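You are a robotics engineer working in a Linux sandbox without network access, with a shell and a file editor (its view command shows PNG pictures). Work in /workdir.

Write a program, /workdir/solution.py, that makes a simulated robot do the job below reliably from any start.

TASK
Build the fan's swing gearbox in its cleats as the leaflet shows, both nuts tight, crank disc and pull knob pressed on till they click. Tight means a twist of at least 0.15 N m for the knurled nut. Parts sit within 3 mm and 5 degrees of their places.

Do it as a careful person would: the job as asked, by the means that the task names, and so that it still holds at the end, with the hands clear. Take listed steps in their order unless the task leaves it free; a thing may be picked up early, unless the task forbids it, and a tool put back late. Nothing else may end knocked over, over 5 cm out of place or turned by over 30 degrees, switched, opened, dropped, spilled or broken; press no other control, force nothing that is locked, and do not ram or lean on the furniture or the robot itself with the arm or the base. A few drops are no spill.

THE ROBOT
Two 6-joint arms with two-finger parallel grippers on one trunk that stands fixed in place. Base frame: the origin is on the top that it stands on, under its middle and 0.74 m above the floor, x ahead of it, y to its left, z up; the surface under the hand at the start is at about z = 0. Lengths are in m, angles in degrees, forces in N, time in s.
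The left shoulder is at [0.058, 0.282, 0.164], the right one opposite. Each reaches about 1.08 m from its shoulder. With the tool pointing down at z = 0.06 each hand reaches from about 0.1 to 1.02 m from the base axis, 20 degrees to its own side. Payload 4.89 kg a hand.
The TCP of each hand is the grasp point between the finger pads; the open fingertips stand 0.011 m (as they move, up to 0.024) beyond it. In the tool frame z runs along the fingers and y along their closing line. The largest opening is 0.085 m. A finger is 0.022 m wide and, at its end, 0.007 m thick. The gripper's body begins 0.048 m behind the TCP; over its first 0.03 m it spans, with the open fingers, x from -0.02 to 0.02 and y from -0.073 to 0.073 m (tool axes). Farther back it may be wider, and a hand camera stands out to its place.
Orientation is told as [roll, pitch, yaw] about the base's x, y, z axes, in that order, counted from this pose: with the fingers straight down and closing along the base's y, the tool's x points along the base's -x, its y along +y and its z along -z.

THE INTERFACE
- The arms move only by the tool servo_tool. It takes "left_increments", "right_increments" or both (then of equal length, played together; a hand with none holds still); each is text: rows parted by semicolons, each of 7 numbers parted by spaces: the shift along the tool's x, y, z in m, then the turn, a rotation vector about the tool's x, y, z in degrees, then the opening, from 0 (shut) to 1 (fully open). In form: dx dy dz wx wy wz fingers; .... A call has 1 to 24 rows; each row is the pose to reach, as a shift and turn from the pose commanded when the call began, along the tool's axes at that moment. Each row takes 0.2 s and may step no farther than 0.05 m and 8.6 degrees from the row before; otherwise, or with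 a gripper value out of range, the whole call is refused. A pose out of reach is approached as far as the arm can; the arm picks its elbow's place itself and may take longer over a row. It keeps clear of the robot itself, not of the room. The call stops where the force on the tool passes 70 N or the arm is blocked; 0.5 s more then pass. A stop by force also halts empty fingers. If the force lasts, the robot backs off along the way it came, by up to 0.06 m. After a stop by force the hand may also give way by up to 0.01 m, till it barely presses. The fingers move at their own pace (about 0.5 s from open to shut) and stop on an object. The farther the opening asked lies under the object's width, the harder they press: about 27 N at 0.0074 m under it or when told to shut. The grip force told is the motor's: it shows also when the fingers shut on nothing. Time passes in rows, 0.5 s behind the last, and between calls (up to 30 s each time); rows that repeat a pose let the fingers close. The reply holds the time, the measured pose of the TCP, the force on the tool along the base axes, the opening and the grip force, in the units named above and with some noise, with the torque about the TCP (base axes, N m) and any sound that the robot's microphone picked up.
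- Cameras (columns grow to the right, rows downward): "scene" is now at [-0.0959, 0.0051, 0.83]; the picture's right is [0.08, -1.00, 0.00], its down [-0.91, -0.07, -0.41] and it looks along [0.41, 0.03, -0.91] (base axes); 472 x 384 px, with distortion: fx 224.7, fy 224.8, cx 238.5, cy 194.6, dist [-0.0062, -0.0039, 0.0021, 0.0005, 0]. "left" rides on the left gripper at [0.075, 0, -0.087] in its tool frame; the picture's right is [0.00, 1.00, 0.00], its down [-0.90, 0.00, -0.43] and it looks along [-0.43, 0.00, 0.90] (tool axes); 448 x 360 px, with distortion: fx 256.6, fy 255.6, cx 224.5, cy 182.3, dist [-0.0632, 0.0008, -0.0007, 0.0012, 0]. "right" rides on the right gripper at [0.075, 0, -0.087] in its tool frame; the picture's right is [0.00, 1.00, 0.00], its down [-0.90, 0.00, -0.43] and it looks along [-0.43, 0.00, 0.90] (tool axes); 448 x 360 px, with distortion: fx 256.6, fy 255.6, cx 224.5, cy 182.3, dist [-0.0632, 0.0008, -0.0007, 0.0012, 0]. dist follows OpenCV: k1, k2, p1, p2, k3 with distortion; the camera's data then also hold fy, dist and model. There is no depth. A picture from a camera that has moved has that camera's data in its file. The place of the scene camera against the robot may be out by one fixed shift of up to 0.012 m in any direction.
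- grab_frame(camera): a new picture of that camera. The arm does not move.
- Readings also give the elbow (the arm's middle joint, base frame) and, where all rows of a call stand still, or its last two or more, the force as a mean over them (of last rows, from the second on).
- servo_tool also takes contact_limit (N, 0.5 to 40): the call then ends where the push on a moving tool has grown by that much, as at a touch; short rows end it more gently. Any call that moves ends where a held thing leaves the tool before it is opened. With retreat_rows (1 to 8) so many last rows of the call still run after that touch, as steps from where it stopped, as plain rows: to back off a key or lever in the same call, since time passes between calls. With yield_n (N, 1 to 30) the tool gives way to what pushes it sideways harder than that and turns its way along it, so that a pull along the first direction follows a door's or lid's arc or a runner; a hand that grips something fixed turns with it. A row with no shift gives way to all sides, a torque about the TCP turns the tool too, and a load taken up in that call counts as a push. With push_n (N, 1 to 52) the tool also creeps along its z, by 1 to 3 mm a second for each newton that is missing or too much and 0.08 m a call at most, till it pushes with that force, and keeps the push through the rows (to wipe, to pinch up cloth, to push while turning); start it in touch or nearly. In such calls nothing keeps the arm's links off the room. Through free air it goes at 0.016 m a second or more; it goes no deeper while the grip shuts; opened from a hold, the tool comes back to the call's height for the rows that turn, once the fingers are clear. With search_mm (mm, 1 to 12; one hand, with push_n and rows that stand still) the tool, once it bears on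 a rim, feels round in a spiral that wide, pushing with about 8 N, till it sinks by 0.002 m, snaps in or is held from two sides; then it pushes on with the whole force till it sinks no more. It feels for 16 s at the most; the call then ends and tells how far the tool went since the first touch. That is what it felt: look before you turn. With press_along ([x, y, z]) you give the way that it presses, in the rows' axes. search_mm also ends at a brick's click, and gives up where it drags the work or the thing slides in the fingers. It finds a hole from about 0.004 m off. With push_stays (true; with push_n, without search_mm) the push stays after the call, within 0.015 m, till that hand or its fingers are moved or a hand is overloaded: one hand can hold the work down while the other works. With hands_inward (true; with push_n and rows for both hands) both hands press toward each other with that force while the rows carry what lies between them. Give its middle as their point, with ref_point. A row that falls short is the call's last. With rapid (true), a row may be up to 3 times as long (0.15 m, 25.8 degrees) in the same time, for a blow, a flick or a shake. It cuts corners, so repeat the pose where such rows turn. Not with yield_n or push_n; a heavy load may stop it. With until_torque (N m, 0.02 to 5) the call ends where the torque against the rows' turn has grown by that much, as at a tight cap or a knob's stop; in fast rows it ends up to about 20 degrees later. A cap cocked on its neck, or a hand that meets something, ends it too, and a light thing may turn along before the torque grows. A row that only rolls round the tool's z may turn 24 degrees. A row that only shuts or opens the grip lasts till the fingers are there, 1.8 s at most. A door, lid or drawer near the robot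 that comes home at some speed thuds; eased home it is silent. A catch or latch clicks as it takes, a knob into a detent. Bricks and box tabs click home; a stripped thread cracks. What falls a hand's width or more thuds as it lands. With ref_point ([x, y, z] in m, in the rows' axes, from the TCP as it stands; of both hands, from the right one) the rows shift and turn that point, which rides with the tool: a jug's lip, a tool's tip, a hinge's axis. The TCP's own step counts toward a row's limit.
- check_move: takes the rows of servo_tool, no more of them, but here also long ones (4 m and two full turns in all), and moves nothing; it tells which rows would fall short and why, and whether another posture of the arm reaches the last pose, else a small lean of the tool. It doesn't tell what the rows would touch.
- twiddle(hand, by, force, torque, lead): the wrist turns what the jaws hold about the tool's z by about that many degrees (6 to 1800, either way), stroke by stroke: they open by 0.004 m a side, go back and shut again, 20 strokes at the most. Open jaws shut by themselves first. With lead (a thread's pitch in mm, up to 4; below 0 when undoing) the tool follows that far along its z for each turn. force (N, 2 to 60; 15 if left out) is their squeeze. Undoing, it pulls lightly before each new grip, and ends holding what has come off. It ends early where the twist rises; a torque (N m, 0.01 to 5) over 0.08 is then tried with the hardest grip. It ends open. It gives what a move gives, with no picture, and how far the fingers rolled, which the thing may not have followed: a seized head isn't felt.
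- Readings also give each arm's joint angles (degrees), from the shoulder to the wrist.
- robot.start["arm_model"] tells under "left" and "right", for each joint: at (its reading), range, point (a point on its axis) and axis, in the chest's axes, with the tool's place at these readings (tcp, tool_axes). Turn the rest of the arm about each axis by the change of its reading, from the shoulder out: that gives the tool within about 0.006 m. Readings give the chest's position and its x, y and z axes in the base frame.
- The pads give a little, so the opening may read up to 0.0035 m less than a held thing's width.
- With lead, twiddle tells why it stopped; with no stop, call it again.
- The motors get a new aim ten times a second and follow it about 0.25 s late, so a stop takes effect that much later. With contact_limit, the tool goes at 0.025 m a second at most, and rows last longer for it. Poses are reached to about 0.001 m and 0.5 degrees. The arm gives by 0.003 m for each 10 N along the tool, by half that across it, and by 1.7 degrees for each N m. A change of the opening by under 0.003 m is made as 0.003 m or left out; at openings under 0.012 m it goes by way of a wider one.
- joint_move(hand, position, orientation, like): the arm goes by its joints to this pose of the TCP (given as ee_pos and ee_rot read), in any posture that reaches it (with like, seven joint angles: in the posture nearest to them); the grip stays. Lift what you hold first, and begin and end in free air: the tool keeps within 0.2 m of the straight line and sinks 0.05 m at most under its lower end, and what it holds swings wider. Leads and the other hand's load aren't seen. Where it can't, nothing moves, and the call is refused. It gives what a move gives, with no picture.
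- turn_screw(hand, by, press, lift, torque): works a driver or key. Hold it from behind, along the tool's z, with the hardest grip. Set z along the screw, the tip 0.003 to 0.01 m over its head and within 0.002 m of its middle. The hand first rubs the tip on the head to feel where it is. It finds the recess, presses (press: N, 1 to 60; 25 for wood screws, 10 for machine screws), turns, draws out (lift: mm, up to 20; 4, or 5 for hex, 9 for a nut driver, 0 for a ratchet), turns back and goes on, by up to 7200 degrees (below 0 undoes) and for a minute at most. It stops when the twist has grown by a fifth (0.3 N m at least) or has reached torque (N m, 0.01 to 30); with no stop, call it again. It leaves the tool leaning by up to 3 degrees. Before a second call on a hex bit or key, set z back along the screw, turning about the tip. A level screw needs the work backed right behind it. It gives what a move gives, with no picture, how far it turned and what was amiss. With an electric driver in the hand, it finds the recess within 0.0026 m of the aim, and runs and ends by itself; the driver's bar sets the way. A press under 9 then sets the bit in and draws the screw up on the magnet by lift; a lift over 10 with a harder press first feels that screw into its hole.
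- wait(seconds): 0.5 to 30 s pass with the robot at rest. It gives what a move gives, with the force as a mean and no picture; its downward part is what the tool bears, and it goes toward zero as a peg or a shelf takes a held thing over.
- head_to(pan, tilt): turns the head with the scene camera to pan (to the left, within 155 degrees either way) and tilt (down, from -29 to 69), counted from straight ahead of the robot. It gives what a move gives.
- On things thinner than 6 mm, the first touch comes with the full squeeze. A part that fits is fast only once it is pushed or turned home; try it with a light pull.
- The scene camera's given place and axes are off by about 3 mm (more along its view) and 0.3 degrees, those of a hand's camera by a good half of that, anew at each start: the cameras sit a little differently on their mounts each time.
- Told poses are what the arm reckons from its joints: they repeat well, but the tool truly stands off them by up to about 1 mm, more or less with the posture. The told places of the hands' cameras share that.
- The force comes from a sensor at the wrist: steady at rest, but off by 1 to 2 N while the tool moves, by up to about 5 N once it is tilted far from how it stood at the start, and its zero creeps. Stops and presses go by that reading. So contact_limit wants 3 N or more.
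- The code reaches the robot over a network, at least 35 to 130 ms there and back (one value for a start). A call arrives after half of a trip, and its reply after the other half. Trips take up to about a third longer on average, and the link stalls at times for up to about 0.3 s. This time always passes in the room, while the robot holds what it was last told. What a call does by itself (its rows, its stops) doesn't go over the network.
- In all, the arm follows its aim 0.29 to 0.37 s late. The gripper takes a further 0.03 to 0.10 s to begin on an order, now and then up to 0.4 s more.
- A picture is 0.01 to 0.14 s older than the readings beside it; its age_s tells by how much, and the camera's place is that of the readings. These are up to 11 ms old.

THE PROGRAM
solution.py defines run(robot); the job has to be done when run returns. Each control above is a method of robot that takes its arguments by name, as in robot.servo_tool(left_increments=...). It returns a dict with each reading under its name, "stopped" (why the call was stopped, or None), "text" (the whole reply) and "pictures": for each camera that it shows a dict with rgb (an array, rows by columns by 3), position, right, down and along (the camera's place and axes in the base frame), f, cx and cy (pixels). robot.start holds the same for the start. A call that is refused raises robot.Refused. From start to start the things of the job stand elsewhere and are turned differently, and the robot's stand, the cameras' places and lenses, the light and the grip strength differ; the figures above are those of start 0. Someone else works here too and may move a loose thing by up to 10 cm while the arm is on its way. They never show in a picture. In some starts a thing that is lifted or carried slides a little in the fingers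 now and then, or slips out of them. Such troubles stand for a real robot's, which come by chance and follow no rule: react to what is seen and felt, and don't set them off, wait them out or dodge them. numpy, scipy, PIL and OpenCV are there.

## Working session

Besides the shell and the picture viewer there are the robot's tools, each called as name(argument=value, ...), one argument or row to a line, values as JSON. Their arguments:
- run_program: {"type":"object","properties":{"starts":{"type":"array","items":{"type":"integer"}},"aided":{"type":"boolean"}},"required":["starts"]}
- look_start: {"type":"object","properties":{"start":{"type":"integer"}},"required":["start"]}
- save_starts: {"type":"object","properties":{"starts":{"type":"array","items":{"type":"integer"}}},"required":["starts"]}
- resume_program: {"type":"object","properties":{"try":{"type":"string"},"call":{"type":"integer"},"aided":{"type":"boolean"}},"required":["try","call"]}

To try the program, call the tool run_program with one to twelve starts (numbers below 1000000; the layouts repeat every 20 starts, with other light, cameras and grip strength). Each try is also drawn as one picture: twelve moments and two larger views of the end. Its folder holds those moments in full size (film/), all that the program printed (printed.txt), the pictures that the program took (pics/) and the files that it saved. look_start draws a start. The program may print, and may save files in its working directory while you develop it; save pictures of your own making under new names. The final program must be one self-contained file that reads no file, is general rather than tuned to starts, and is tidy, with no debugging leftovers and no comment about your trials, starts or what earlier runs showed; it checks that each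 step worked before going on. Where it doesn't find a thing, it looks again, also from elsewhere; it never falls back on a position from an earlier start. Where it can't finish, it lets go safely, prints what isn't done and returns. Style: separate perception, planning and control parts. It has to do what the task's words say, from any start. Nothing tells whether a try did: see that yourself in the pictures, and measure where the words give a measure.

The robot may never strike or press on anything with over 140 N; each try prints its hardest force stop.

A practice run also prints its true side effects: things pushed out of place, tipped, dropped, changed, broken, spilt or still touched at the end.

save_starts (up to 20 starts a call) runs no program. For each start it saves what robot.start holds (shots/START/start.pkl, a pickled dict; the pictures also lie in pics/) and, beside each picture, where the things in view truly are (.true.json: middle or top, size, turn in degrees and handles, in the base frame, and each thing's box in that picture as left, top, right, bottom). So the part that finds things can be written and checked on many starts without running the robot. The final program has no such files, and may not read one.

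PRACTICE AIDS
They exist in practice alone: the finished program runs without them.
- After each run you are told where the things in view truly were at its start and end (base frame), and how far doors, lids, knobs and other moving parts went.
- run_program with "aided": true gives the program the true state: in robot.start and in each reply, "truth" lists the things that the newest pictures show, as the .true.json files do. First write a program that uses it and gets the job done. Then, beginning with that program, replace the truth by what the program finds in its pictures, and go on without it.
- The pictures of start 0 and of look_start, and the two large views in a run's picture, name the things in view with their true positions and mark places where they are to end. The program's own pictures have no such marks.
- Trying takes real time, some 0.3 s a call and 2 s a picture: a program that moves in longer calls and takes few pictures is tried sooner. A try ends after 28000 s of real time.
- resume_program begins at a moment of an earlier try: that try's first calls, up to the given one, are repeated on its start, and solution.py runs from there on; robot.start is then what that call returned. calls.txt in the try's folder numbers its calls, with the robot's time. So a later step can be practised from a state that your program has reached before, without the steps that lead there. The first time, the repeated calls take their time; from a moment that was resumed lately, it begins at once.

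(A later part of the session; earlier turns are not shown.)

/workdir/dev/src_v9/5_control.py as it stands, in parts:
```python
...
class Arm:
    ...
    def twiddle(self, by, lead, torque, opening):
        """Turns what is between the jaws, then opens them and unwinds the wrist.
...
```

View /workdir/runs/033_start63/film.png

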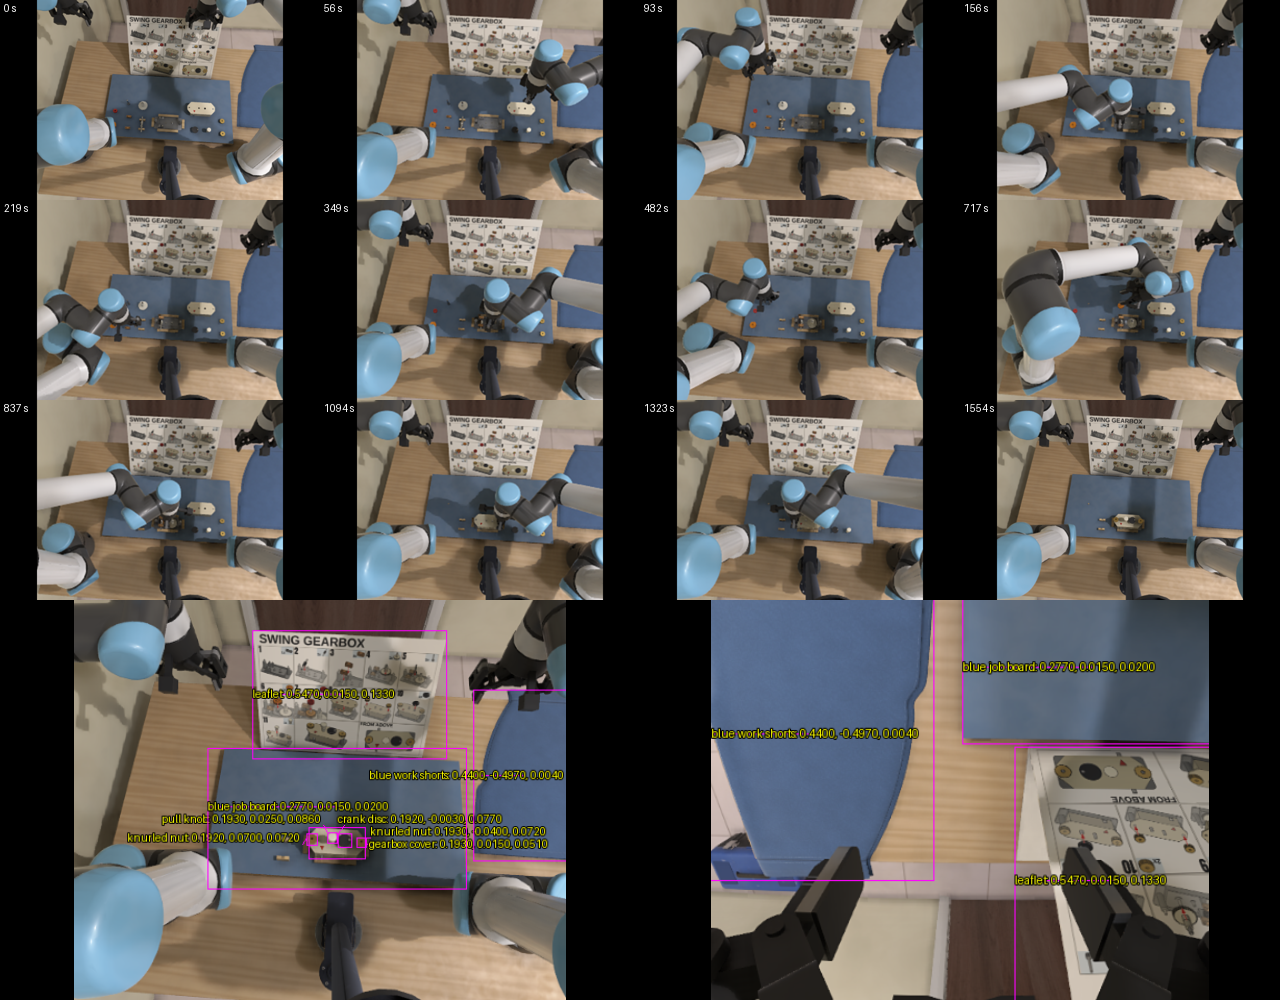

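```bash
cd /workdir; for s in 52 60 61 54 53; do echo == $s; grep -nE "twiddle|take.*knurled|lower|misfit knurled|tighten" runs/033_start$s/log.txt | tail -22 | cut -c1-220; done; cat dev/wrap.py | head -80
```

```text
== 52
41: 348 v065 lower False call 281
77: 605 v110 take True knurled nut yaw 0 -> -0 lean 0 -> 0 hold [ 0.   0.  27.8] grip 22.7/8 sp 12 cost 1.3 w 22.8 call 492
81: 628 v115 misfit knurled nut [-0.2 -0.1  5. ] 0.5deg e0.74 c0.83 case [0.1 0.1] 0.0 
82: 703 v115    >> twiddle 521 ['fingers rolled: 1010.0']
83: 772 v115    >> twiddle 525 ['fingers rolled: 1010.0']
84: 814 v115    >> twiddle 530 ['fingers rolled: 154.0', 'stopped: the twist at the wrist rose to the torque asked for']
85: 829 v118 misfit knurled nut [-0.1 -0.3  0.3] 0.8deg e0.73 c0.85 case [-0.2  0.3] -0.6 
89: 870 v123 take True knurled nut yaw -0 -> -0 lean 15 -> 15 hold [-2.1  0.  27.6] grip 22.7/8 sp 12 cost 1.5 w 22.8 call 829
93: 911 v128 take True knurled nut yaw 0 -> 0 lean 0 -> 0 hold [ 0.   0.  27.8] grip 22.7/8 sp 12 cost 0.8 w 22.8 call 859
97: 934 v133 misfit knurled nut [-0.1 -0.1  4.4] 0.1deg e0.70 c0.66 case [-0.3  0.2] -0.7 
98:1007 v133    >> twiddle 886 ['fingers rolled: 1000.0']
99:1075 v133    >> twiddle 890 ['fingers rolled: 1000.0']
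100:1109 v133    >> twiddle 895 ['fingers rolled: 223.0', 'stopped: the twist at the wrist rose to the torque asked for']
101:1125 v136 misfit knurled nut [-0.2  0.1  0. ] 0.6deg e0.66 c0.66 case [-0.3  0.2] -0.6 
== 60
77: 628 v112 take True knurled nut yaw 0 -> 0 lean 0 -> 0 hold [ 0.   0.  27.8] grip 22.7/8 sp 12 cost 1.4 w 22.8 call 516
81: 650 v117 misfit knurled nut [-0.1 -0.2  4.8] 0.7deg e0.75 c0.82 case [ 0.4 -0.5] 0.1 
82: 722 v117    >> twiddle 542 ['fingers rolled: 1010.0']
83: 789 v117    >> twiddle 546 ['fingers rolled: 1010.0']
84: 847 v117    >> twiddle 552 ['fingers rolled: 342.0', 'stopped: the twist at the wrist rose to the torque asked for']
85: 862 v120 misfit knurled nut [ 0.4 -0.   0.1] 0.7deg e0.75 c0.84 case [-0.4 -0.9] 0.1 
89: 905 v125 take True knurled nut yaw -0 -> -0 lean 15 -> 15 hold [-2.1  0.  27.6] grip 22.7/8 sp 12 cost 1.5 w 23.2 call 849
93: 946 v130 take True knurled nut yaw 0 -> -0 lean 0 -> 0 hold [ 0.   0.  27.8] grip 22.7/8 sp 12 cost 0.8 w 23.2 call 880
97: 970 v135 misfit knurled nut [0.6 0.6 4.8] 0.5deg e0.72 c0.68 case [-0.5 -0.8] 0.4 
98:1040 v135    >> twiddle 907 ['fingers rolled: 1000.0']
99:1108 v135    >> twiddle 911 ['fingers rolled: 1000.0']
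100:1146 v135    >> twiddle 919 ['fingers rolled: 204.0', 'stopped: the twist at the wrist rose to the torque asked for']
101:1163 v138 misfit knurled nut [0.4 0.5 0. ] 0.3deg e0.70 c0.66 case [-0.1 -0.3] -0.3 
== 61
79: 646 v114 take True knurled nut yaw -0 -> -0 lean 0 -> 0 hold [ 0.   0.  27.8] grip 22.7/8 sp 12 cost 1.3 w 22.8 call 791
83: 671 v119 misfit knurled nut [ 0.1 -0.4  4.8] 0.5deg e0.76 c0.59 case [-0.1  0.4] 0.3 
84: 741 v119    >> twiddle 822 ['fingers rolled: 1000.0']
85: 807 v119    >> twiddle 826 ['fingers rolled: 1000.0']
86: 884 v119    >> twiddle 831 ['fingers rolled: 519.0']
87: 952 v119    >> twiddle 835 ['fingers rolled: 697.0']
88:1038 v119    >> twiddle 841 ['fingers rolled: 552.0', 'stopped: the twist at the wrist rose to the torque asked for']
89:1054 v122 misfit knurled nut [ 0.6 -0.8  0. ] 0.5deg e0.74 c0.61 case [-0.8  0.6] -0.6 
93:1079 v127 take True knurled nut yaw 0 -> 0 lean 0 -> 0 hold [ 0.   0.  27.8] grip 22.7/8 sp 12 cost 0.8 w 22.8 call 879
97:1104 v132 misfit knurled nut [ 0.4 -0.6  4.9] 0.9deg e0.79 c0.68 case [-1.1  0.7] -0.3 
98:1172 v132    >> twiddle 906 ['fingers rolled: 990.0']
99:1238 v132    >> twiddle 910 ['fingers rolled: 990.0']
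100:1294 v132    >> twiddle 915 ['fingers rolled: 309.0', 'stopped: the twist at the wrist rose to the torque asked for']
101:1309 v135 misfit knurled nut [ 0.5 -0.8  0.4] 0.8deg e0.77 c0.68 case [-0.4  0.6] -0.6 
== 54
71: 580 v104 take True knurled nut yaw 0 -> -0 lean 0 -> 0 hold [ 0.   0.  27.8] grip 22.7/8 sp 12 cost 1.4 w 22.8 call 451
75: 608 v109 misfit knurled nut [-0.2 -0.3  5.3] 1.0deg e0.79 c0.79 case [-0.3 -0.2] -0.3 
76: 681 v109    >> twiddle 481 ['fingers rolled: 1010.0']
77: 750 v109    >> twiddle 485 ['fingers rolled: 1010.0']
78: 783 v109    >> twiddle 489 ['fingers rolled: 198.0', 'stopped: the twist at the wrist rose to the torque asked for']
79: 801 v112 misfit knurled nut [ 0.5 -0.1  0.2] 1.0deg e0.80 c0.82 case [-0.8 -0.5] -0.3 
83: 866 v117 take True knurled nut yaw 30 -> 30 lean 15 -> 15 hold [-2.1  0.  27.6] grip 22.7/8 sp 12 cost 1.8 w 22.8 call 812
87: 906 v122 take True knurled nut yaw 0 -> -0 lean 0 -> 0 hold [ 0.   0.  27.8] grip 22.7/8 sp 12 cost 0.8 w 22.8 call 842
91: 931 v127 misfit knurled nut [ 0.5 -0.   4.8] 0.2deg e0.76 c0.67 case [-1.4 -0.1] -0.1 
92:1004 v127    >> twiddle 870 ['fingers rolled: 1000.0']
93:1071 v127    >> twiddle 874 ['fingers rolled: 1000.0']
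94:1155 v127    >> twiddle 878 ['fingers rolled: 711.0']
95:1188 v127    >> twiddle 884 ['fingers rolled: 127.0', 'stopped: it turns too hard, or the strokes slip, at about 0.23 N m']
96:1205 v130 misfit knurled nut [ 0.6 -0.   0. ] 0.3deg e0.76 c0.67 case [-1.  -0.1] -0.6 
== 53
71: 545 v104 take True knurled nut yaw -0 -> -0 lean 0 -> 0 hold [ 0.   0.  27.8] grip 22.7/8 sp 12 cost 1.1 w 23.2 call 442
75: 569 v109 misfit knurled nut [-0.1  0.   4.8] 0.6deg e0.80 c0.82 case [-0.  -0.2] -0.1 
76: 641 v109    >> twiddle 471 ['fingers rolled: 1010.0']
77: 708 v109    >> twiddle 475 ['fingers rolled: 1010.0']
78: 741 v109    >> twiddle 479 ['fingers rolled: 162.0', 'stopped: the twist at the wrist rose to the torque asked for']
79: 757 v112 misfit knurled nut [-0.2 -0.3  0.2] 0.7deg e0.81 c0.84 case [0.2 0.1] -0.7 
83: 798 v117 take True knurled nut yaw -0 -> -0 lean 15 -> 15 hold [-2.1  0.  27.6] grip 22.7/8 sp 12 cost 1.5 w 22.8 call 772
87: 840 v122 take True knurled nut yaw 0 -> 0 lean 0 -> 0 hold [ 0.   0.  27.8] grip 22.7/8 sp 12 cost 0.8 w 22.8 call 802
91: 862 v127 misfit knurled nut [-0.3 -0.2  4.6] 0.8deg e0.76 c0.64 case [0.1 0.2] -0.7 
92: 934 v127    >> twiddle 828 ['fingers rolled: 1000.0']
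93:1003 v127    >> twiddle 832 ['fingers rolled: 1000.0']
94:1045 v127    >> twiddle 837 ['fingers rolled: 172.0', 'stopped: the twist at the wrist rose to the torque asked for']
95:1062 v130 misfit knurled nut [-0.1 -0.5  0. ] 0.8deg e0.77 c0.68 case [0.4 0.5] -0.1 


# ---- development wrapper (logs pictures and truth)
import pickle as _pk, time as _tm
np.set_printoptions(precision=1,suppress=True,linewidth=200)
_L=open('log.txt','w')
def _say(*a): print('%4.0f v%03d'%(_R.last['t'],_R.n-1),*a,file=_L,flush=True)
def _bs():
    b=_B.bench; f=lambda x:x and (x.pose.R,x.pose.p)
    return b and dict(cleats=f(b.cleats),case=f(b.case),cradle=f(b.cradle),loose={LEAFLET.index(k):f(v) for k,v in b.loose.items()},fitted={LEAFLET.index(k):f(v) for k,v in b.fitted.items()})
class _Log:
    def __init__(s,r): s._r=r; s.start=r.start; s.Refused=r.Refused; s.n=0; s.last=r.start; s.truth=[]; s.calls=0; _pk.dump(r.start,open('start.pkl','wb'))
    def __getattr__(s,name):
        f=getattr(s._r,name)
        def call(**kw):
            s.calls+=1
            rep=f(**kw)
            if name=='grab_frame':
                c=kw['camera']; s.truth=rep.get('truth') or []
                _pk.dump({'pic':rep['pictures'][c],'side':c,'pos':s.last[c+'_ee_pos'],'rot':s.last[c+'_ee_rot'],'w':s.last[c+'_gripper_width'],'truth':s.truth,'t':s.last['t'],'call':s.calls,'mount':[(a.camera.mount.R,a.camera.mount.p) for a in _B.arms if a.side==c][0],'bench':_bs(),'held':_B.held and (_B.held.pose.R,_B.held.pose.p)},open('v%03d.pkl'%s.n,'wb')); s.n+=1
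            elif 'left_ee_pos' in rep:
                s.last=rep
                ex=[l[:150] for l in rep['text'].split('\n') if not l.startswith(('t:','left','right','chest','head','strokes')) and 'changed by as much as was asked' not in l]
                if ex: _say('   >>',name,s.calls,ex)
            return rep
        return call
def _tr(name,near):
    T=[t for t in _R.truth if name in t['name']]
    if not T: return ''
    t=min(T,key=lambda t:np.hypot(*(np.array(t['centre'][:2])*1000-near[:2])))
    return ' TRUE %s z%d yaw %d tilt %d'%([round(v*1000) for v in t['centre'][:2]],round(t['foot_top_z'][0]*1000),t['yaw'],t['tilt'])
def _ps(p): return '%s yaw %.1f tilt %.1f'%(p.p,p.yaw,p.tilt)
def _hook(owner,name,after):
    f=owner[name] if isinstance(owner,dict) else getattr(owner,name)
    def g(*a,**k):
        r=f(*a,**k); after(r,*a,**k); return r
    if isinstance(owner,dict): owner[name]=g
    else: setattr(owner,name,g)
def _q(views,b,col,others): return 'e%.2f c%.2f b%.2f'%(edge_support(views,b,others),colour_share(views,col,b.pose(b.shape.core)[None])[0],bare_share(views,b.surroundings()[None])[0])
_hook(globals(),'calibrate',lambda r,v,*a:len(a)>1 and _say('calib',_ps(r),'was z %.1f'%a[0].p[2],(v[0].camera.told.inverse()@v[0].camera.mount).p,len(v)))
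_known={}
def _disc(r,s,v):
    global _known
    now={st.part.name.split()[-1]+str(LEAFLET.index(st)):b for st,b in s.loose.items()}
    new={k:b.pose.p[:2].round().astype(int).tolist()+([round(b.pose.tilt)] if b.pose.tilt>5 else []) for k,b in now.items() if _known.get(k) is not b}; gone=[k for k in _known if k not in now]
    if new or gone or len(v)>3: _say('discover',new,'gone',gone)
_d0=Bench.discover
def _d(s,v,lost=None):
    global _known; _known={st.part.name.split()[-1]+str(LEAFLET.index(st)):b for st,b in s.loose.items()}; _d0(s,v,lost); _disc(None,s,v)
Bench.discover=_d
def _sk(r,s,g):
    for b in r: _say('  perched',s.part.name,b.centre,'tilt %.0f yaw %.0f e%.2f m%.2f merit %.2f %d'%(b.pose.tilt,b.pose.yaw,s.support(b),s.match(b),*s.rate(b,True)),s.can_perch(b),_tr(s.part.name,b.centre))
_hook(Seeker,'perched',_sk)
_hook(Bench,'confirm',lambda r,s,v,st:_say('confirm',st.part.name,len(v),r and _ps(r.pose)+' '+_q(v,r,st.part.colour,s.bodies())+_tr(st.part.name,r.pose.p)))
_hook(Bench,'on_seat',lambda r,s,v,st,fell:_say('misfit',st.part.name,r and '%s %.1fdeg e%.2f c%.2f'%((s.seat(st).inverse()@r.pose).p,r.pose.off(s.seat(st))[1],edge_support(v,r,s.bodies()),colour_share(v,st.part.colour,r.core[None])[0]),'case',(s.cleats.pose.inverse()@s.case.pose).p[:2],'%.1f'%wrapped(s.case.pose.yaw-s.cleats.pose.yaw,180),_tr(st.part.name,s.seat(st).p)))
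def _fo(r,s,v):
    p,w=s.contrasts(v,s.slid[None]); w=(w&s.shown)[0]
    _say('  slid',r,'%.2f'%(np.linalg.norm(s.slid)*np.sign(s.slid[2])),'m%.2f'%np.corrcoef(p[0,w],s.pattern[0,w])[0,1],'est',_ps(v.tool@s.pose),_tr(s.step.part.name,v.tool.p))
_hook(Load,'follow',_fo)
_hook(Load,'__init__',lambda r,s,v,st,g,h:_say('  load d',s.gripped.p-h.p,rotation_vector(s.gripped.R@h.R.T),'e%.2f'%edge_support([v],Body(s.shape,v.tool@s.gripped)),'est',_ps(v.tool@s.pose),_tr(st.part.name,v.tool.p)))
_hook(Builder,'take',lambda r,s,st,g,w=0:_say('take',r,st.part.name,'yaw %.0f -> %.0f'%(tool_yaw(g.pick),tool_yaw(g.put)),'lean %.0f -> %.0f'%(180-g.pick.tilt,180-g.put.tilt),'hold',g.hold.p,'grip %g/%g sp %g cost %.1f'%(g.grip.width,g.grip.height,g.spare,g.cost),'w %.1f'%s.arm.width,'call',_R.calls))
_hook(Arm,'descend',lambda r,s,d,l,step=1:l>=8 and _B.held and _say('  descend',r,'foot',(_B.bench.case.pose.inverse()@s.pose@_B.held.pose).p,'F',s.force))
for _n in('lower','rearrange','put_aside','press_on_top','tighten','still_there','set_down'): _hook(Builder,_n,lambda r,s,*a,_n=_n:(r is not True or _n=='press_on_top') and _say(_n,r,'call',_R.calls))
_hook(Builder,'fasten',lambda r,s,st:_say('built',st.part.name,'call',_R.calls))
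_init=Builder.__init__
def _i(s,r):
    global _B; _B=s; _init(s,r)
Builder.__init__=_i
_run=run
def run(robot):
    global _R; _R=_Log(robot); t=_tm.time(); c=_tm.process_time()
    import io,contextlib
    out=io.StringIO()
    with contextlib.redirect_stdout(out): _run(_R)
    _say(out.getvalue().replace(': fitted\n',', ')); print(out.getvalue().split('fitted\n')[-1],'real %.0f cpu %.0f'%(_tm.time()-t,_tm.process_time()-c))
```

```bash
cd /workdir; sed -n 890,900p runs/033_start52/calls.txt | cut -c1-160; cp solution.py /tmp/sol_v9dev.py; cat > solution.py <<'E'
import numpy as np
def run(robot):
    s=robot.start
    side='left' if s['left_ee_pos'][2]<s['right_ee_pos'][2] else 'right'
    print(side,s[side+'_ee_pos'],s[side+'_gripper_width'],s['text'][-300:])
    def go(roll,f,n=3):
        return robot.servo_tool(**{side+'_increments':';'.join(['0 0 0 0 0 %g %g'%(roll,f)]*n)})
    def yaw():
        T=robot.grab_frame(camera=side).get('truth') or []
        return [(round(t['centre'][1]*1000),t['yaw']) for t in T if 'nut' in t['name'] or 'case' in t['name']]
    r=go(0,0.38); print('open',r[side+'_ft_torque'],yaw())
    z0=r[side+'_ft_torque'][2]
    r=go(0,0.0,6); print('shut',r[side+'_ft_torque'],r[side+'_grip_force'],yaw())
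    for k in range(24):
        r=go(1.5,0.0)
        tq=r[side+'_ft_torque'][2]-z0
        print('%.1f torque %.3f'%(r[side+'_ee_rot'][2],tq),yaw(),[l for l in r['text'].split('\n') if l.startswith('heard')])
        if abs(tq)>0.45: break
    r=go(0,0.38); print('open',r[side+'_ft_torque'],yaw())
E
```

```text
890 1074.9 s twiddle
891 1075.9 s servo_tool
892 1079.4 s servo_tool
893 1080.5 s servo_tool
894 1081.7 s servo_tool
895 1108.6 s twiddle
896 1109.6 s servo_tool
897 1110.7 s servo_tool
898 1112.3 s servo_tool
899 1113.9 s servo_tool
900 1114.8 s servo_tool
```

resume_program(
  try="033_start52",
  call=895,
  aided=true,
)

```text
start 52: the program ran to its end; ended at 1147 s after 54 calls; force stops 0; side effects: none; picture: runs/034_start52/film.png
truly, at the start (base frame, m): worm shaft middle [0.227, 0.085, 0.039], turned -90.0 degrees; bearing block middle [0.207, 0.15, 0.03], turned -90.0 degrees; bearing block middle [0.262, 0.15, 0.03], turned -90.0 degrees; large crank gear middle [0.322, 0.09, 0.047], turned -90.0 degrees; pinion spindle middle [0.327, 0.16, 0.05], turned -90.0 degrees; worm wheel middle [0.217, 0.22, 0.032], turned -90.0 degrees; clutch ring middle [0.287, 0.22, 0.028], turned -90.0 degrees; gearbox cover middle [0.317, -0.185, 0.039], turned -90.0 degrees; knurled nut middle [0.207, -0.285, 0.031], turned -90.0 degrees; knurled nut middle [0.267, -0.285, 0.031], turned -90.0 degrees; crank disc middle [0.217, -0.16, 0.035], turned -90.0 degrees; pull knob middle [0.217, -0.22, 0.04], turned -90.0 degrees; leaflet middle [0.597, -0.035, 0.133], turned -90.0 degrees; blue job board middle [0.327, -0.035, 0.02], turned -90.0 degrees
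truly, at the end (base frame, m): worm shaft middle [0.243, -0.004, 0.044], turned -91.0 degrees; gearbox cover middle [0.242, -0.035, 0.051], turned -90.0 degrees; knurled nut middle [0.243, 0.02, 0.072], turned -117.0 degrees; knurled nut middle [0.241, -0.09, 0.072], turned -120.0 degrees; crank disc middle [0.217, -0.16, 0.035], turned -90.0 degrees; pull knob middle [0.217, -0.22, 0.04], turned -90.0 degrees; gear case middle [0.242, -0.035, 0.05], turned -91.0 degrees; blue job board middle [0.327, -0.035, 0.02], turned -90.0 degrees; leaflet middle [0.597, -0.035, 0.133], turned -90.0 degrees
right [0.2429, 0.0191, 0.0934] 0.0349 0.1
right_joint angles: [50.9, 7.2, 0.0, 122.5, 130.1, 89.7, 65.3]
right_elbow: [0.0882, -0.374, 0.586]
chest position: [-0.0001, 0.0, 0.1639]
chest axes: [[1.0, 0.0, 0.0], [0.0, 1.0, 0.0], [0.0, 0.0, 1.0]]
fingers rolled: 223.0
strokes: 4
stopped: the twist at the wrist rose to the torque asked for
open [-0.07, 0.01, 0.0] [(20, -111.0), (-90, -120.0), (-35, -91.0)]
shut [-0.06, -0.02, 0.01] 24.9 [(20, -111.0), (-90, -120.0), (-35, -91.0)]
-15.7 torque 0.150 [(20, -111.0), (-90, -120.0), (-35, -91.0)] []
-17.3 torque 0.180 [(20, -112.0), (-90, -120.0), (-35, -91.0)] []
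-18.6 torque 0.140 [(20, -112.0), (-90, -120.0), (-35, -91.0)] []
-20.4 torque 0.160 [(20, -112.0), (-90, -120.0), (-35, -91.0)] []
-21.8 torque 0.110 [(20, -113.0), (-90, -120.0), (-35, -91.0)] []
-23.1 torque 0.120 [(20, -113.0), (-90, -120.0), (-35, -91.0)] []
-24.9 torque 0.110 [(20, -113.0), (-90, -120.0), (-35, -91.0)] []
-26.3 torque 0.120 [(20, -113.0), (-90, -120.0), (-35, -91.0)] []
-27.6 torque 0.110 [(20, -114.0), (-90, -120.0), (-35, -91.0)] []
-29.2 torque 0.110 [(20, -114.0), (-90, -120.0), (-35, -91.0)] []
-30.8 torque 0.100 [(20, -114.0), (-90, -120.0), (-35, -91.0)] []
-32.2 torque 0.080 [(20, -114.0), (-90, -120.0), (-35, -91.0)] []
-33.6 torque 0.100 [(20, -114.0), (-90, -120.0), (-35, -91.0)] []
-35.2 torque 0.110 [(20, -114.0), (-90, -120.0), (-35, -91.0)] []
-36.6 torque 0.140 [(20, -114.0), (-90, -120.0), (-35, -91.0)] []
-38.2 torque 0.130 [(20, -114.0), (-90, -120.0), (-35, -91.0)] []
-39.6 torque 0.150 [(20, -115.0), (-90, -120.0), (-35, -91.0)] []
-41.1 torque 0.140 [(20, -115.0), (-90, -120.0), (-35, -91.0)] []
-42.8 torque 0.140 [(20, -115.0), (-90, -120.0), (-35, -91.0)] []
-44.1 torque 0.160 [(20, -116.0), (-90, -120.0), (-35, -91.0)] []
-45.9 torque 0.170 [(20, -116.0), (-90, -120.0), (-35, -91.0)] []
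-47.2 torque 0.150 [(20, -116.0), (-90, -120.0), (-35, -91.0)] []
-48.9 torque 0.150 [(20, -117.0), (-90, -120.0), (-35, -91.0)] []
-50.3 torque 0.120 [(20, -117.0), (-90, -120.0), (-35, -91.0)] []
open [-0.05, 0.02, 0.02] [(20, -117.0), (-90, -120.0), (-35, -91.0)]
```

```bash
cd /workdir; cat > solution.py <<'E'
import numpy as np
def run(robot):
    s=robot.start
    side='left' if s['left_ee_pos'][2]<s['right_ee_pos'][2] else 'right'
    def yaw(full=False):
        T=robot.grab_frame(camera=side).get('truth') or []
        T=[t for t in T if 'nut' in t['name'] and t['centre'][1]>0]
        return T if full else [(t['centre'][2],t['yaw']) for t in T]
    print(yaw(True))
    w0=s[side+'_joint angles'][-1]
    def tw(by,tq,force=15):
        r=robot.twiddle(hand=side,by=by,force=force,torque=tq,lead=0.8 if by>0 else -0.8)
        tail=r['text'].split('chest axes')[1].split('\n')[1:]
        w=r[side+'_joint angles'][-1]-w0
        n=int(abs(w)/7)+1
        robot.servo_tool(**{side+'_increments':'0 0 0 0 0 0 0.38'})
        r2=robot.servo_tool(**{side+'_increments':';'.join('0 0 0 0 0 %g 0.38'%(-w*(k+1)/n*SG) for k in range(n))})
        print(by,tq,tail,'t %.0f'%r['t'],'wound %.0f -> %.0f'%(w,r2[side+'_joint angles'][-1]-w0),yaw())
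    SG=1 if side=='right' else -1
    tw(400,0.04)
    for tq in (0.06,0.08,0.10,0.125,0.15,0.175,0.2,0.225,0.25,0.25,0.25,0.3,0.3,0.35,0.4):
        tw(120,tq)
E
```

```text
(no output)
```

resume_program(
  try="033_start52",
  call=894,
  aided=true,
)

```text
start 52: the program ran to its end; ended at 1391 s after 65 calls; force stops 0; side effects: none; picture: runs/035_start52/film.png
truly, at the start (base frame, m): worm shaft middle [0.227, 0.085, 0.039], turned -90.0 degrees; bearing block middle [0.207, 0.15, 0.03], turned -90.0 degrees; bearing block middle [0.262, 0.15, 0.03], turned -90.0 degrees; large crank gear middle [0.322, 0.09, 0.047], turned -90.0 degrees; pinion spindle middle [0.327, 0.16, 0.05], turned -90.0 degrees; worm wheel middle [0.217, 0.22, 0.032], turned -90.0 degrees; clutch ring middle [0.287, 0.22, 0.028], turned -90.0 degrees; gearbox cover middle [0.317, -0.185, 0.039], turned -90.0 degrees; knurled nut middle [0.207, -0.285, 0.031], turned -90.0 degrees; knurled nut middle [0.267, -0.285, 0.031], turned -90.0 degrees; crank disc middle [0.217, -0.16, 0.035], turned -90.0 degrees; pull knob middle [0.217, -0.22, 0.04], turned -90.0 degrees; leaflet middle [0.597, -0.035, 0.133], turned -90.0 degrees; blue job board middle [0.327, -0.035, 0.02], turned -90.0 degrees
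truly, at the end (base frame, m): worm shaft middle [0.243, -0.003, 0.044], turned -91.0 degrees; large crank gear middle [0.242, -0.053, 0.053], turned -91.0 degrees; pinion spindle middle [0.242, -0.025, 0.055], turned -89.0 degrees; gearbox cover middle [0.242, -0.035, 0.051], turned -90.0 degrees; knurled nut middle [0.243, 0.02, 0.072], turned 167.0 degrees; knurled nut middle [0.241, -0.09, 0.072], turned -120.0 degrees; crank disc middle [0.217, -0.16, 0.035], turned -90.0 degrees; pull knob middle [0.217, -0.22, 0.04], turned -90.0 degrees; gear case middle [0.242, -0.035, 0.05], turned -91.0 degrees; blue job board middle [0.327, -0.035, 0.02], turned -90.0 degrees; leaflet middle [0.597, -0.035, 0.133], turned -90.0 degrees
[{'name': 'knurled nut', 'centre': [0.243, 0.02, 0.073], 'size': [0.023, 0.023, 0.013], 'yaw': 80.0, 'tilt': 0, 'foot_top_z': [0.066, 0.079]}]
400 0.04 ['fingers rolled: 144.0', 'strokes: 4', 'stopped: the twist at the wrist rose to the torque asked for'] t 1107 wound -83 -> -0 [(0.072, -76.0)]
120 0.06 ['fingers rolled: 0.0', 'strokes: 2', 'stopped: the twist at the wrist rose to the torque asked for'] t 1123 wound 3 -> -0 [(0.072, -80.0)]
120 0.08 ['fingers rolled: 0.0', 'strokes: 2', 'stopped: the twist at the wrist rose to the torque asked for'] t 1137 wound 5 -> -0 [(0.072, -85.0)]
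120 0.1 ['fingers rolled: 0.0', 'strokes: 2', 'stopped: the twist at the wrist rose to the torque asked for'] t 1150 wound 5 -> 0 [(0.072, -87.0)]
120 0.125 ['fingers rolled: 5.0', 'strokes: 2', 'stopped: the twist at the wrist rose to the torque asked for'] t 1165 wound 11 -> 0 [(0.072, -90.0)]
120 0.15 ['fingers rolled: 0.0', 'strokes: 2', 'stopped: the twist at the wrist rose to the torque asked for'] t 1180 wound 18 -> -0 [(0.072, -95.0)]
120 0.175 ['fingers rolled: 0.0', 'strokes: 2', 'stopped: the twist at the wrist rose to the torque asked for'] t 1194 wound 8 -> -0 [(0.072, -107.0)]
120 0.2 ['fingers rolled: 0.0', 'strokes: 2', 'stopped: the twist at the wrist rose to the torque asked for'] t 1209 wound 6 -> 0 [(0.072, -107.0)]
120 0.225 ['fingers rolled: 0.0', 'strokes: 2', 'stopped: the twist at the wrist rose to the torque asked for'] t 1223 wound 9 -> 0 [(0.072, -108.0)]
120 0.25 ['fingers rolled: 120.0', 'strokes: 4'] t 1252 wound 3 -> -0 [(0.072, -111.0)]
120 0.25 ['fingers rolled: 57.0', 'strokes: 2', 'stopped: the twist at the wrist rose to the torque asked for'] t 1270 wound 61 -> 0 [(0.072, -113.0)]
120 0.25 ['fingers rolled: 48.0', 'strokes: 2', 'stopped: the twist at the wrist rose to the torque asked for'] t 1290 wound 63 -> 0 [(0.072, -114.0)]
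120 0.3 ['fingers rolled: 100.0', 'strokes: 4', 'stopped: it turns too hard, or the strokes slip, at about 0.23 N m'] t 1321 wound 0 -> 0 [(0.072, -116.0)]
120 0.3 ['fingers rolled: 120.0', 'strokes: 3'] t 1340 wound -0 -> -0 [(0.072, -127.0)]
120 0.35 ['fingers rolled: 120.0', 'strokes: 3'] t 1360 wound -1 -> 0 [(0.072, -173.0)]
120 0.4 ['fingers rolled: 120.0', 'strokes: 4'] t 1389 wound 0 -> -0 [(0.072, 167.0)]
```

```bash
cd /workdir; cat > solution.py <<'E'
import numpy as np
def run(robot):
    s=robot.start
    side='left' if s['left_ee_pos'][2]<s['right_ee_pos'][2] else 'right'
    def yaw():
        T=robot.grab_frame(camera=side).get('truth') or []
        return [t['yaw'] for t in T if 'nut' in t['name'] and t['centre'][1]>0]
    def go(rolls,f,**k):
        return robot.servo_tool(**{side+'_increments':';'.join('0 0 0 0 0 %g %g'%(a,f) for a in rolls)},**k)
    heard=lambda r:[l for l in r['text'].split('\n') if l.startswith(('heard','stopped'))]
    def back(a):
        go([0],0.38); go(np.linspace(0,-a,int(abs(a)/7)+2)[1:],0.38)
    z0=go([0,0,0],0.38)[side+'_ft_torque'][2]
    go([0,0,0],0); r=go(np.arange(5,61,5),0); print('free',r[side+'_ft_torque'][2]-z0,yaw()); back(60)
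    go([0,0,0],0); r=go(np.arange(5,41,5),0); print('free',r[side+'_ft_torque'][2]-z0,yaw()); back(40)
    for lap in range(5):
        r=go([0,0,0],0); print('grip',r[side+'_grip_force'],r[side+'_gripper_width'],r[side+'_ft_torque'][2]-z0,r[side+'_force'])
        for k in range(10):
            r=go([2.5,5],0)
            print('  torque %.2f'%(r[side+'_ft_torque'][2]-z0),'w %.1f'%(1000*r[side+'_gripper_width']),yaw(),heard(r))
        back(50)
    r=go([0,0,0],0)
    for k in range(10):
        r=go([-2.5,-5],0)
        print('  undo torque %.2f'%(r[side+'_ft_torque'][2]-z0),yaw(),heard(r))
    go([0],0.38)
E
```

```text
(no output)
```

resume_program(
  try="033_start52",
  call=894,
  aided=true,
)

```text
start 52: the program ran to its end; ended at 1198 s after 148 calls; force stops 0; side effects: none; picture: runs/036_start52/film.png
truly, at the start (base frame, m): worm shaft middle [0.227, 0.085, 0.039], turned -90.0 degrees; bearing block middle [0.207, 0.15, 0.03], turned -90.0 degrees; bearing block middle [0.262, 0.15, 0.03], turned -90.0 degrees; large crank gear middle [0.322, 0.09, 0.047], turned -90.0 degrees; pinion spindle middle [0.327, 0.16, 0.05], turned -90.0 degrees; worm wheel middle [0.217, 0.22, 0.032], turned -90.0 degrees; clutch ring middle [0.287, 0.22, 0.028], turned -90.0 degrees; gearbox cover middle [0.317, -0.185, 0.039], turned -90.0 degrees; knurled nut middle [0.207, -0.285, 0.031], turned -90.0 degrees; knurled nut middle [0.267, -0.285, 0.031], turned -90.0 degrees; crank disc middle [0.217, -0.16, 0.035], turned -90.0 degrees; pull knob middle [0.217, -0.22, 0.04], turned -90.0 degrees; leaflet middle [0.597, -0.035, 0.133], turned -90.0 degrees; blue job board middle [0.327, -0.035, 0.02], turned -90.0 degrees
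truly, at the end (base frame, m): worm shaft middle [0.242, -0.004, 0.044], turned -90.0 degrees; large crank gear middle [0.242, -0.053, 0.053], turned -90.0 degrees; pinion spindle middle [0.242, -0.025, 0.055], turned -88.0 degrees; gearbox cover middle [0.242, -0.035, 0.051], turned -89.0 degrees; knurled nut middle [0.242, 0.02, 0.072], turned -110.0 degrees; knurled nut middle [0.243, -0.09, 0.072], turned -119.0 degrees; crank disc middle [0.217, -0.16, 0.035], turned -90.0 degrees; pull knob middle [0.217, -0.22, 0.04], turned -90.0 degrees; gear case middle [0.242, -0.035, 0.05], turned -90.0 degrees; blue job board middle [0.327, -0.035, 0.02], turned -90.0 degrees; leaflet middle [0.597, -0.035, 0.133], turned -90.0 degrees
free 0.019999999999999997 [21.0]
free 0.01 [-19.0]
grip 24.6 0.0228 0.01 [-0.6, 0.6, -0.3]
  torque 0.01 w 22.8 [-24.0] []
  torque 0.03 w 22.8 [-29.0] []
  torque 0.01 w 22.8 [-34.0] []
  torque 0.01 w 22.8 [-39.0] []
  torque 0.03 w 22.8 [-44.0] []
  torque 0.02 w 22.8 [-49.0] []
  torque 0.01 w 22.8 [-54.0] []
  torque 0.02 w 22.8 [-59.0] []
  torque 0.02 w 22.8 [-64.0] []
  torque 0.03 w 22.8 [-69.0] []
grip 24.5 0.0228 0.01 [-0.8, 0.1, -0.1]
  torque 0.05 w 22.8 [-74.0] []
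  torque 0.05 w 22.8 [-79.0] []
  torque 0.07 w 22.8 [-84.0] []
  torque 0.08 w 22.8 [-89.0] []
  torque 0.13 w 22.8 [-94.0] []
  torque 0.17 w 22.8 [-99.0] []
  torque 0.15 w 22.8 [-100.0] []
  torque 0.11 w 22.8 [-100.0] []
  torque 0.16 w 22.4 [-102.0] []
  torque 0.19 w 22.8 [-104.0] []
grip 25.2 0.0228 0.01 [-0.5, 0.4, 0.2]
  torque 0.20 w 22.4 [-105.0] []
  torque 0.20 w 22.8 [-107.0] []
  torque 0.16 w 22.8 [-108.0] []
  torque 0.13 w 22.8 [-108.0] []
  torque 0.09 w 22.8 [-108.0] []
  torque 0.12 w 22.4 [-108.0] []
  torque 0.17 w 22.8 [-109.0] []
  torque 0.16 w 22.8 [-109.0] []
  torque 0.13 w 22.8 [-109.0] []
  torque 0.12 w 22.8 [-110.0] []
grip 24.9 0.0228 -0.02 [-0.3, 1.3, 0.7]
  torque 0.12 w 22.8 [-110.0] []
  torque 0.19 w 22.4 [-110.0] []
  torque 0.21 w 22.8 [-111.0] []
  torque 0.16 w 22.8 [-111.0] []
  torque 0.14 w 22.8 [-112.0] []
  torque 0.09 w 22.8 [-112.0] []
  torque 0.12 w 22.4 [-112.0] []
  torque 0.17 w 22.8 [-112.0] []
  torque 0.15 w 22.8 [-113.0] []
  torque 0.12 w 22.8 [-113.0] []
grip 24.9 0.0228 0.0 [0.1, 1.0, 0.4]
  torque 0.10 w 22.8 [-113.0] []
  torque 0.16 w 22.8 [-113.0] []
  torque 0.21 w 22.8 [-114.0] []
  torque 0.18 w 22.8 [-114.0] []
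  torque 0.16 w 22.8 [-114.0] []
  torque 0.11 w 22.8 [-115.0] []
  torque 0.10 w 22.4 [-115.0] []
  torque 0.17 w 22.8 [-115.0] []
  torque 0.19 w 22.8 [-115.0] []
  torque 0.13 w 22.8 [-115.0] []
  undo torque -0.12 [-115.0] []
  undo torque -0.17 [-114.0] []
  undo torque -0.21 [-113.0] []
  undo torque -0.16 [-112.0] []
  undo torque -0.15 [-112.0] []
  undo torque -0.08 [-112.0] []
  undo torque -0.10 [-111.0] []
  undo torque -0.19 [-111.0] []
  undo torque -0.16 [-111.0] []
  undo torque -0.14 [-110.0] []
```

```bash
cd /workdir; grep -n twiddle runs/035_start52/calls.txt | tail -6; cat > solution.py <<'E'
import numpy as np
def run(robot):
    s=robot.start
    side='left' if s['left_ee_pos'][2]<s['right_ee_pos'][2] else 'right'
    def yaw():
        T=robot.grab_frame(camera=side).get('truth') or []
        return [(t['yaw'],t['foot_top_z'][0]) for t in T if 'nut' in t['name'] and t['centre'][1]>0]
    def go(rolls,f,**k):
        return robot.servo_tool(**{side+'_increments':';'.join('0 0 0 0 0 %g %g'%(a,f) for a in rolls)},**k)
    other=lambda r:[l for l in r['text'].split('\n') if not l.startswith(('t:','left','right','chest','head '))]
    def back(a):
        go([0],0.38); go(np.linspace(0,-a,int(abs(a)/7)+2)[1:],0.38)
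    w0=s[side+'_joint angles'][-1]
    def tw(by,tq):
        r=robot.twiddle(hand=side,by=by,force=15,torque=tq,lead=0.8)
        back(r[side+'_joint angles'][-1]-w0); print(by,tq,other(r),yaw())
    def probe():
        z0=go([0,0,0],0.38)[side+'_ft_torque'][2]; go([0,0,0],0); out=[]
        for sg in (1,-1):
            for k in range(6):
                r=go([2.5*sg,5*sg],0); out.append('%.2f'%(r[side+'_ft_torque'][2]-z0)); out+=other(r)
            out.append(yaw())
        go([0],0.38); print('   probe',*out)
    tw(400,0.25); probe()
    for tq in (0.3,0.3,0.35,0.35,0.4,0.5):
        tw(120,tq); probe()
E
```

```text
936:936 1270.0 s twiddle
940:940 1290.5 s twiddle
944:944 1320.8 s twiddle
948:948 1340.4 s twiddle
952:952 1360.2 s twiddle
956:956 1389.1 s twiddle
```

resume_program(
  try="033_start52",
  call=894,
  aided=true,
)

```text
start 52: the program ran to its end; ended at 1383 s after 147 calls; force stops 0; side effects: none; picture: runs/037_start52/film.png
truly, at the start (base frame, m): worm shaft middle [0.227, 0.085, 0.039], turned -90.0 degrees; bearing block middle [0.207, 0.15, 0.03], turned -90.0 degrees; bearing block middle [0.262, 0.15, 0.03], turned -90.0 degrees; large crank gear middle [0.322, 0.09, 0.047], turned -90.0 degrees; pinion spindle middle [0.327, 0.16, 0.05], turned -90.0 degrees; worm wheel middle [0.217, 0.22, 0.032], turned -90.0 degrees; clutch ring middle [0.287, 0.22, 0.028], turned -90.0 degrees; gearbox cover middle [0.317, -0.185, 0.039], turned -90.0 degrees; knurled nut middle [0.207, -0.285, 0.031], turned -90.0 degrees; knurled nut middle [0.267, -0.285, 0.031], turned -90.0 degrees; crank disc middle [0.217, -0.16, 0.035], turned -90.0 degrees; pull knob middle [0.217, -0.22, 0.04], turned -90.0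 degrees; leaflet middle [0.597, -0.035, 0.133], turned -90.0 degrees; blue job board middle [0.327, -0.035, 0.02], turned -90.0 degrees
truly, at the end (base frame, m): worm shaft middle [0.243, -0.004, 0.044], turned -90.0 degrees; large crank gear middle [0.242, -0.053, 0.053], turned -90.0 degrees; pinion spindle middle [0.242, -0.025, 0.055], turned -88.0 degrees; gearbox cover middle [0.242, -0.035, 0.051], turned -89.0 degrees; knurled nut middle [0.241, 0.02, 0.072], turned -146.0 degrees; knurled nut middle [0.243, -0.09, 0.072], turned -118.0 degrees; crank disc middle [0.217, -0.16, 0.035], turned -90.0 degrees; pull knob middle [0.217, -0.22, 0.04], turned -90.0 degrees; gear case middle [0.242, -0.035, 0.05], turned -89.0 degrees; blue job board middle [0.327, -0.035, 0.02], turned -90.0 degrees; leaflet middle [0.597, -0.035, 0.133], turned -90.0 degrees
400 0.25 ['fingers rolled: 223.0', 'strokes: 4', 'stopped: the twist at the wrist rose to the torque asked for'] [(-111.0, 0.066)]
   probe 0.11 0.20 0.24 0.21 0.15 0.09 [(-113.0, 0.066)] -0.17 -0.12 -0.11 -0.09 -0.15 -0.15 [(-109.0, 0.066)]
120 0.3 ['fingers rolled: 100.0', 'strokes: 4', 'stopped: it turns too hard, or the strokes slip, at about 0.24 N m'] [(-112.0, 0.066)]
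   probe 0.13 0.14 0.22 0.20 0.15 0.12 [(-114.0, 0.066)] -0.16 -0.12 -0.07 -0.11 -0.16 -0.17 [(-111.0, 0.066)]
120 0.3 ['fingers rolled: 100.0', 'strokes: 4', 'stopped: it turns too hard, or the strokes slip, at about 0.24 N m'] [(-114.0, 0.066)]
   probe 0.20 0.17 0.22 0.14 0.18 0.15 [(-116.0, 0.067)] -0.14 -0.09 -0.07 -0.10 -0.05 -0.17 [(-106.0, 0.068)]
120 0.35 ['fingers rolled: 120.0', 'strokes: 3'] [(-111.0, 0.066)]
   probe 0.12 0.14 0.21 0.20 0.15 0.09 [(-113.0, 0.066)] -0.18 -0.14 -0.09 -0.07 -0.18 -0.20 [(-109.0, 0.067)]
120 0.35 ['fingers rolled: 120.0', 'strokes: 3'] [(-112.0, 0.066)]
   probe 0.13 0.20 0.22 0.19 0.16 0.11 [(-113.0, 0.066)] -0.16 -0.13 -0.09 -0.11 -0.15 -0.06 [(-110.0, 0.066)]
120 0.4 ['fingers rolled: 100.0', 'strokes: 4', 'stopped: it turns too hard, or the strokes slip, at about 0.25 N m'] [(-113.0, 0.066)]
   probe 0.17 0.11 0.20 0.21 0.16 0.12 [(-115.0, 0.067)] -0.05 -0.12 -0.09 -0.12 -0.17 -0.15 [(-111.0, 0.067)]
120 0.5 ['fingers rolled: 120.0', 'strokes: 3'] [(-129.0, 0.066)]
   probe 0.10 0.11 0.09 0.07 0.09 0.10 [(-149.0, 0.066)] -0.18 -0.20 -0.22 -0.17 -0.08 -0.13 [(-146.0, 0.066)]
```

```bash
cd /workdir; tail -2 runs/037_start52/calls.txt; cat > solution.py <<'E'
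import numpy as np
def run(robot):
    s=robot.start
    side='left' if s['left_ee_pos'][2]<s['right_ee_pos'][2] else 'right'
    def yaw():
        T=robot.grab_frame(camera=side).get('truth') or []
        return [(t['yaw'],t['foot_top_z'][0],t['tilt']) for t in T if 'nut' in t['name'] and t['centre'][1]>0]
    def go(rolls,f,**k):
        return robot.servo_tool(**{side+'_increments':';'.join('0 0 0 0 0 %g %g'%(a,f) for a in rolls)},**k)
    other=lambda r:[l for l in r['text'].split('\n') if not l.startswith(('t:','left','right','chest','head '))]
    def back(a):
        go([0],0.38); go(np.linspace(0,-a,int(abs(a)/7)+2)[1:],0.38)
    r=go([0,0,0],0.38); z0=np.array(r[side+'_ft_torque']); print(r[side+'_ee_pos'],r[side+'_force'],z0)
    for sg in (1,1,1,-1,-1,-1,1,1):
        go([0,0,0],0); print('lap',sg)
        for k in range(7):
            r=go([2.5*sg,5*sg],0)
            print('  ',np.round(r[side+'_ft_torque']-z0,2),r[side+'_force'],'w %.1f'%(1000*r[side+'_gripper_width']),*yaw(),*other(r))
        back(35*sg)
E
```

```text
1040 1382.2 s grab_frame
1041 1383.3 s servo_tool
```

resume_program(
  try="037_start52",
  call=1041,
  aided=true,
)

```text
start 52: the program ran to its end; ended at 1489 s after 137 calls; force stops 0; side effects: none; picture: runs/038_start52/film.png
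truly, at the start (base frame, m): worm shaft middle [0.227, 0.085, 0.039], turned -90.0 degrees; bearing block middle [0.207, 0.15, 0.03], turned -90.0 degrees; bearing block middle [0.262, 0.15, 0.03], turned -90.0 degrees; large crank gear middle [0.322, 0.09, 0.047], turned -90.0 degrees; pinion spindle middle [0.327, 0.16, 0.05], turned -90.0 degrees; worm wheel middle [0.217, 0.22, 0.032], turned -90.0 degrees; clutch ring middle [0.287, 0.22, 0.028], turned -90.0 degrees; gearbox cover middle [0.317, -0.185, 0.039], turned -90.0 degrees; knurled nut middle [0.207, -0.285, 0.031], turned -90.0 degrees; knurled nut middle [0.267, -0.285, 0.031], turned -90.0 degrees; crank disc middle [0.217, -0.16, 0.035], turned -90.0 degrees; pull knob middle [0.217, -0.22, 0.04], turned -90.0 degrees; leaflet middle [0.597, -0.035, 0.133], turned -90.0 degrees; blue job board middle [0.327, -0.035, 0.02], turned -90.0 degrees
truly, at the end (base frame, m): worm shaft middle [0.243, -0.004, 0.044], turned -91.0 degrees; large crank gear middle [0.242, -0.054, 0.053], turned -91.0 degrees; pinion spindle middle [0.242, -0.025, 0.055], turned -89.0 degrees; gearbox cover middle [0.242, -0.035, 0.051], turned -90.0 degrees; knurled nut middle [0.243, 0.02, 0.072], turned -160.0 degrees; knurled nut middle [0.241, -0.09, 0.072], turned -120.0 degrees; crank disc middle [0.217, -0.16, 0.035], turned -90.0 degrees; pull knob middle [0.217, -0.22, 0.04], turned -90.0 degrees; gear case middle [0.242, -0.035, 0.05], turned -91.0 degrees; blue job board middle [0.327, -0.035, 0.02], turned -90.0 degrees; leaflet middle [0.597, -0.035, 0.133], turned -90.0 degrees
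, -0.3, 0.4] w 22.8 (-178.0, 0.066, 0)
   [-0.09  0.07  0.12] [0.3, 1.1, 0.0] w 22.8 (-179.0, 0.066, 0)
   [-0.09  0.04  0.16] [0.3, 0.8, 0.5] w 22.4 (180.0, 0.066, 0)
lap -1
   [-0.02 -0.02 -0.12] [-0.6, 0.6, 0.1] w 22.8 (-180.0, 0.066, 0)
   [ 0.02 -0.01 -0.09] [0.0, 0.4, 0.2] w 22.4 (-179.0, 0.066, 0)
   [-0.01  0.   -0.16] [-0.1, 0.6, 0.1] w 22.4 (-179.0, 0.066, 0)
   [-0.01  0.02 -0.18] [-0.4, 2.0, 0.4] w 22.8 (-179.0, 0.066, 0)
   [-0.04 -0.03 -0.09] [0.0, 4.8, 0.4] w 22.8 (-174.0, 0.066, 0)
   [-0.01 -0.03 -0.08] [-0.1, 4.3, 0.0] w 22.8 (-169.0, 0.066, 0)
   [ 0.08  0.01 -0.16] [-0.4, 4.4, 0.3] w 22.8 (-165.0, 0.066, 0)
lap -1
   [-0.04 -0.04 -0.18] [-0.1, 1.5, 0.1] w 22.4 (-164.0, 0.066, 0)
   [-0.04 -0.02 -0.22] [0.0, 1.1, 0.6] w 22.8 (-164.0, 0.066, 0)
   [-0.04  0.   -0.07] [0.0, 1.2, 0.4] w 22.8 (-164.0, 0.066, 0)
   [ 0.02 -0.02 -0.16] [-0.5, 1.9, 0.1] w 22.8 (-159.0, 0.066, 0)
   [ 0.04  0.04 -0.07] [-0.2, 4.0, 0.2] w 22.8 (-159.0, 0.066, 0)
   [ 0.02 -0.01 -0.07] [-1.9, 1.9, 0.1] w 22.8 (-158.0, 0.066, 0)
   [ 0.02 -0.04 -0.06] [-1.5, 4.1, 0.3] w 22.4 (-157.0, 0.066, 0)
lap -1
   [ 0.01 -0.02 -0.13] [-0.5, 0.6, 0.8] w 22.8 (-157.0, 0.066, 0)
   [-0.01 -0.04 -0.16] [-0.4, 0.8, 0.3] w 22.4 (-157.0, 0.066, 0)
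   [-0.01 -0.04 -0.21] [-0.3, 1.0, 0.4] w 22.4 (-157.0, 0.066, 0)
   [-0.03 -0.07 -0.08] [0.2, 4.7, 0.5] w 22.8 (-155.0, 0.066, 0)
   [-0.01 -0.03 -0.09] [0.4, 4.5, 0.3] w 22.8 (-149.0, 0.066, 0)
   [ 0.01  0.02 -0.08] [-0.3, 4.6, -0.1] w 22.8 (-146.0, 0.066, 0)
   [-0.01 -0.04 -0.07] [0.0, 4.6, 0.5] w 22.8 (-141.0, 0.066, 0)
lap 1
   [-0.09 -0.01  0.2 ] [0.4, 0.7, 0.1] w 22.8 (-142.0, 0.066, 0)
   [-0.05 -0.05  0.14] [-0.4, 0.5, 0.4] w 22.8 (-142.0, 0.066, 0)
   [-0.08  0.03  0.1 ] [0.3, 1.0, 0.2] w 22.8 (-142.0, 0.066, 0)
   [-0.1  -0.01  0.15] [-0.3, 1.1, 0.3] w 22.4 (-143.0, 0.066, 0)
   [-0.06  0.06  0.11] [0.5, 0.4, 0.4] w 22.4 (-146.0, 0.066, 0)
   [-0.06  0.03  0.13] [0.1, 0.5, 0.0] w 22.4 (-151.0, 0.066, 0)
   [-0.04  0.01  0.14] [0.1, 0.7, 0.5] w 22.8 (-155.0, 0.066, 0)
lap 1
   [-0.05 -0.08  0.13] [-0.5, 0.7, 0.4] w 22.8 (-155.0, 0.066, 0)
   [ 0.1  -0.02  0.16] [-0.8, -0.3, 0.2] w 22.4 (-155.0, 0.066, 0)
   [-0.05 -0.04  0.23] [-0.8, 0.5, 0.5] w 22.8 (-155.0, 0.066, 0)
   [ 0.06 -0.07  0.14] [-0.8, 0.5, 0.2] w 22.8 (-158.0, 0.066, 0)
   [-0.08  0.03  0.18] [-0.6, 0.1, 0.3] w 22.8 (-160.0, 0.066, 0)
   [-0.13 -0.03  0.13] [-0.4, 1.2, 0.0] w 22.8 (-160.0, 0.066, 0)
   [-0.05  0.03  0.12] [0.2, 0.7, 0.5] w 22.4 (-160.0, 0.066, 0)
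```

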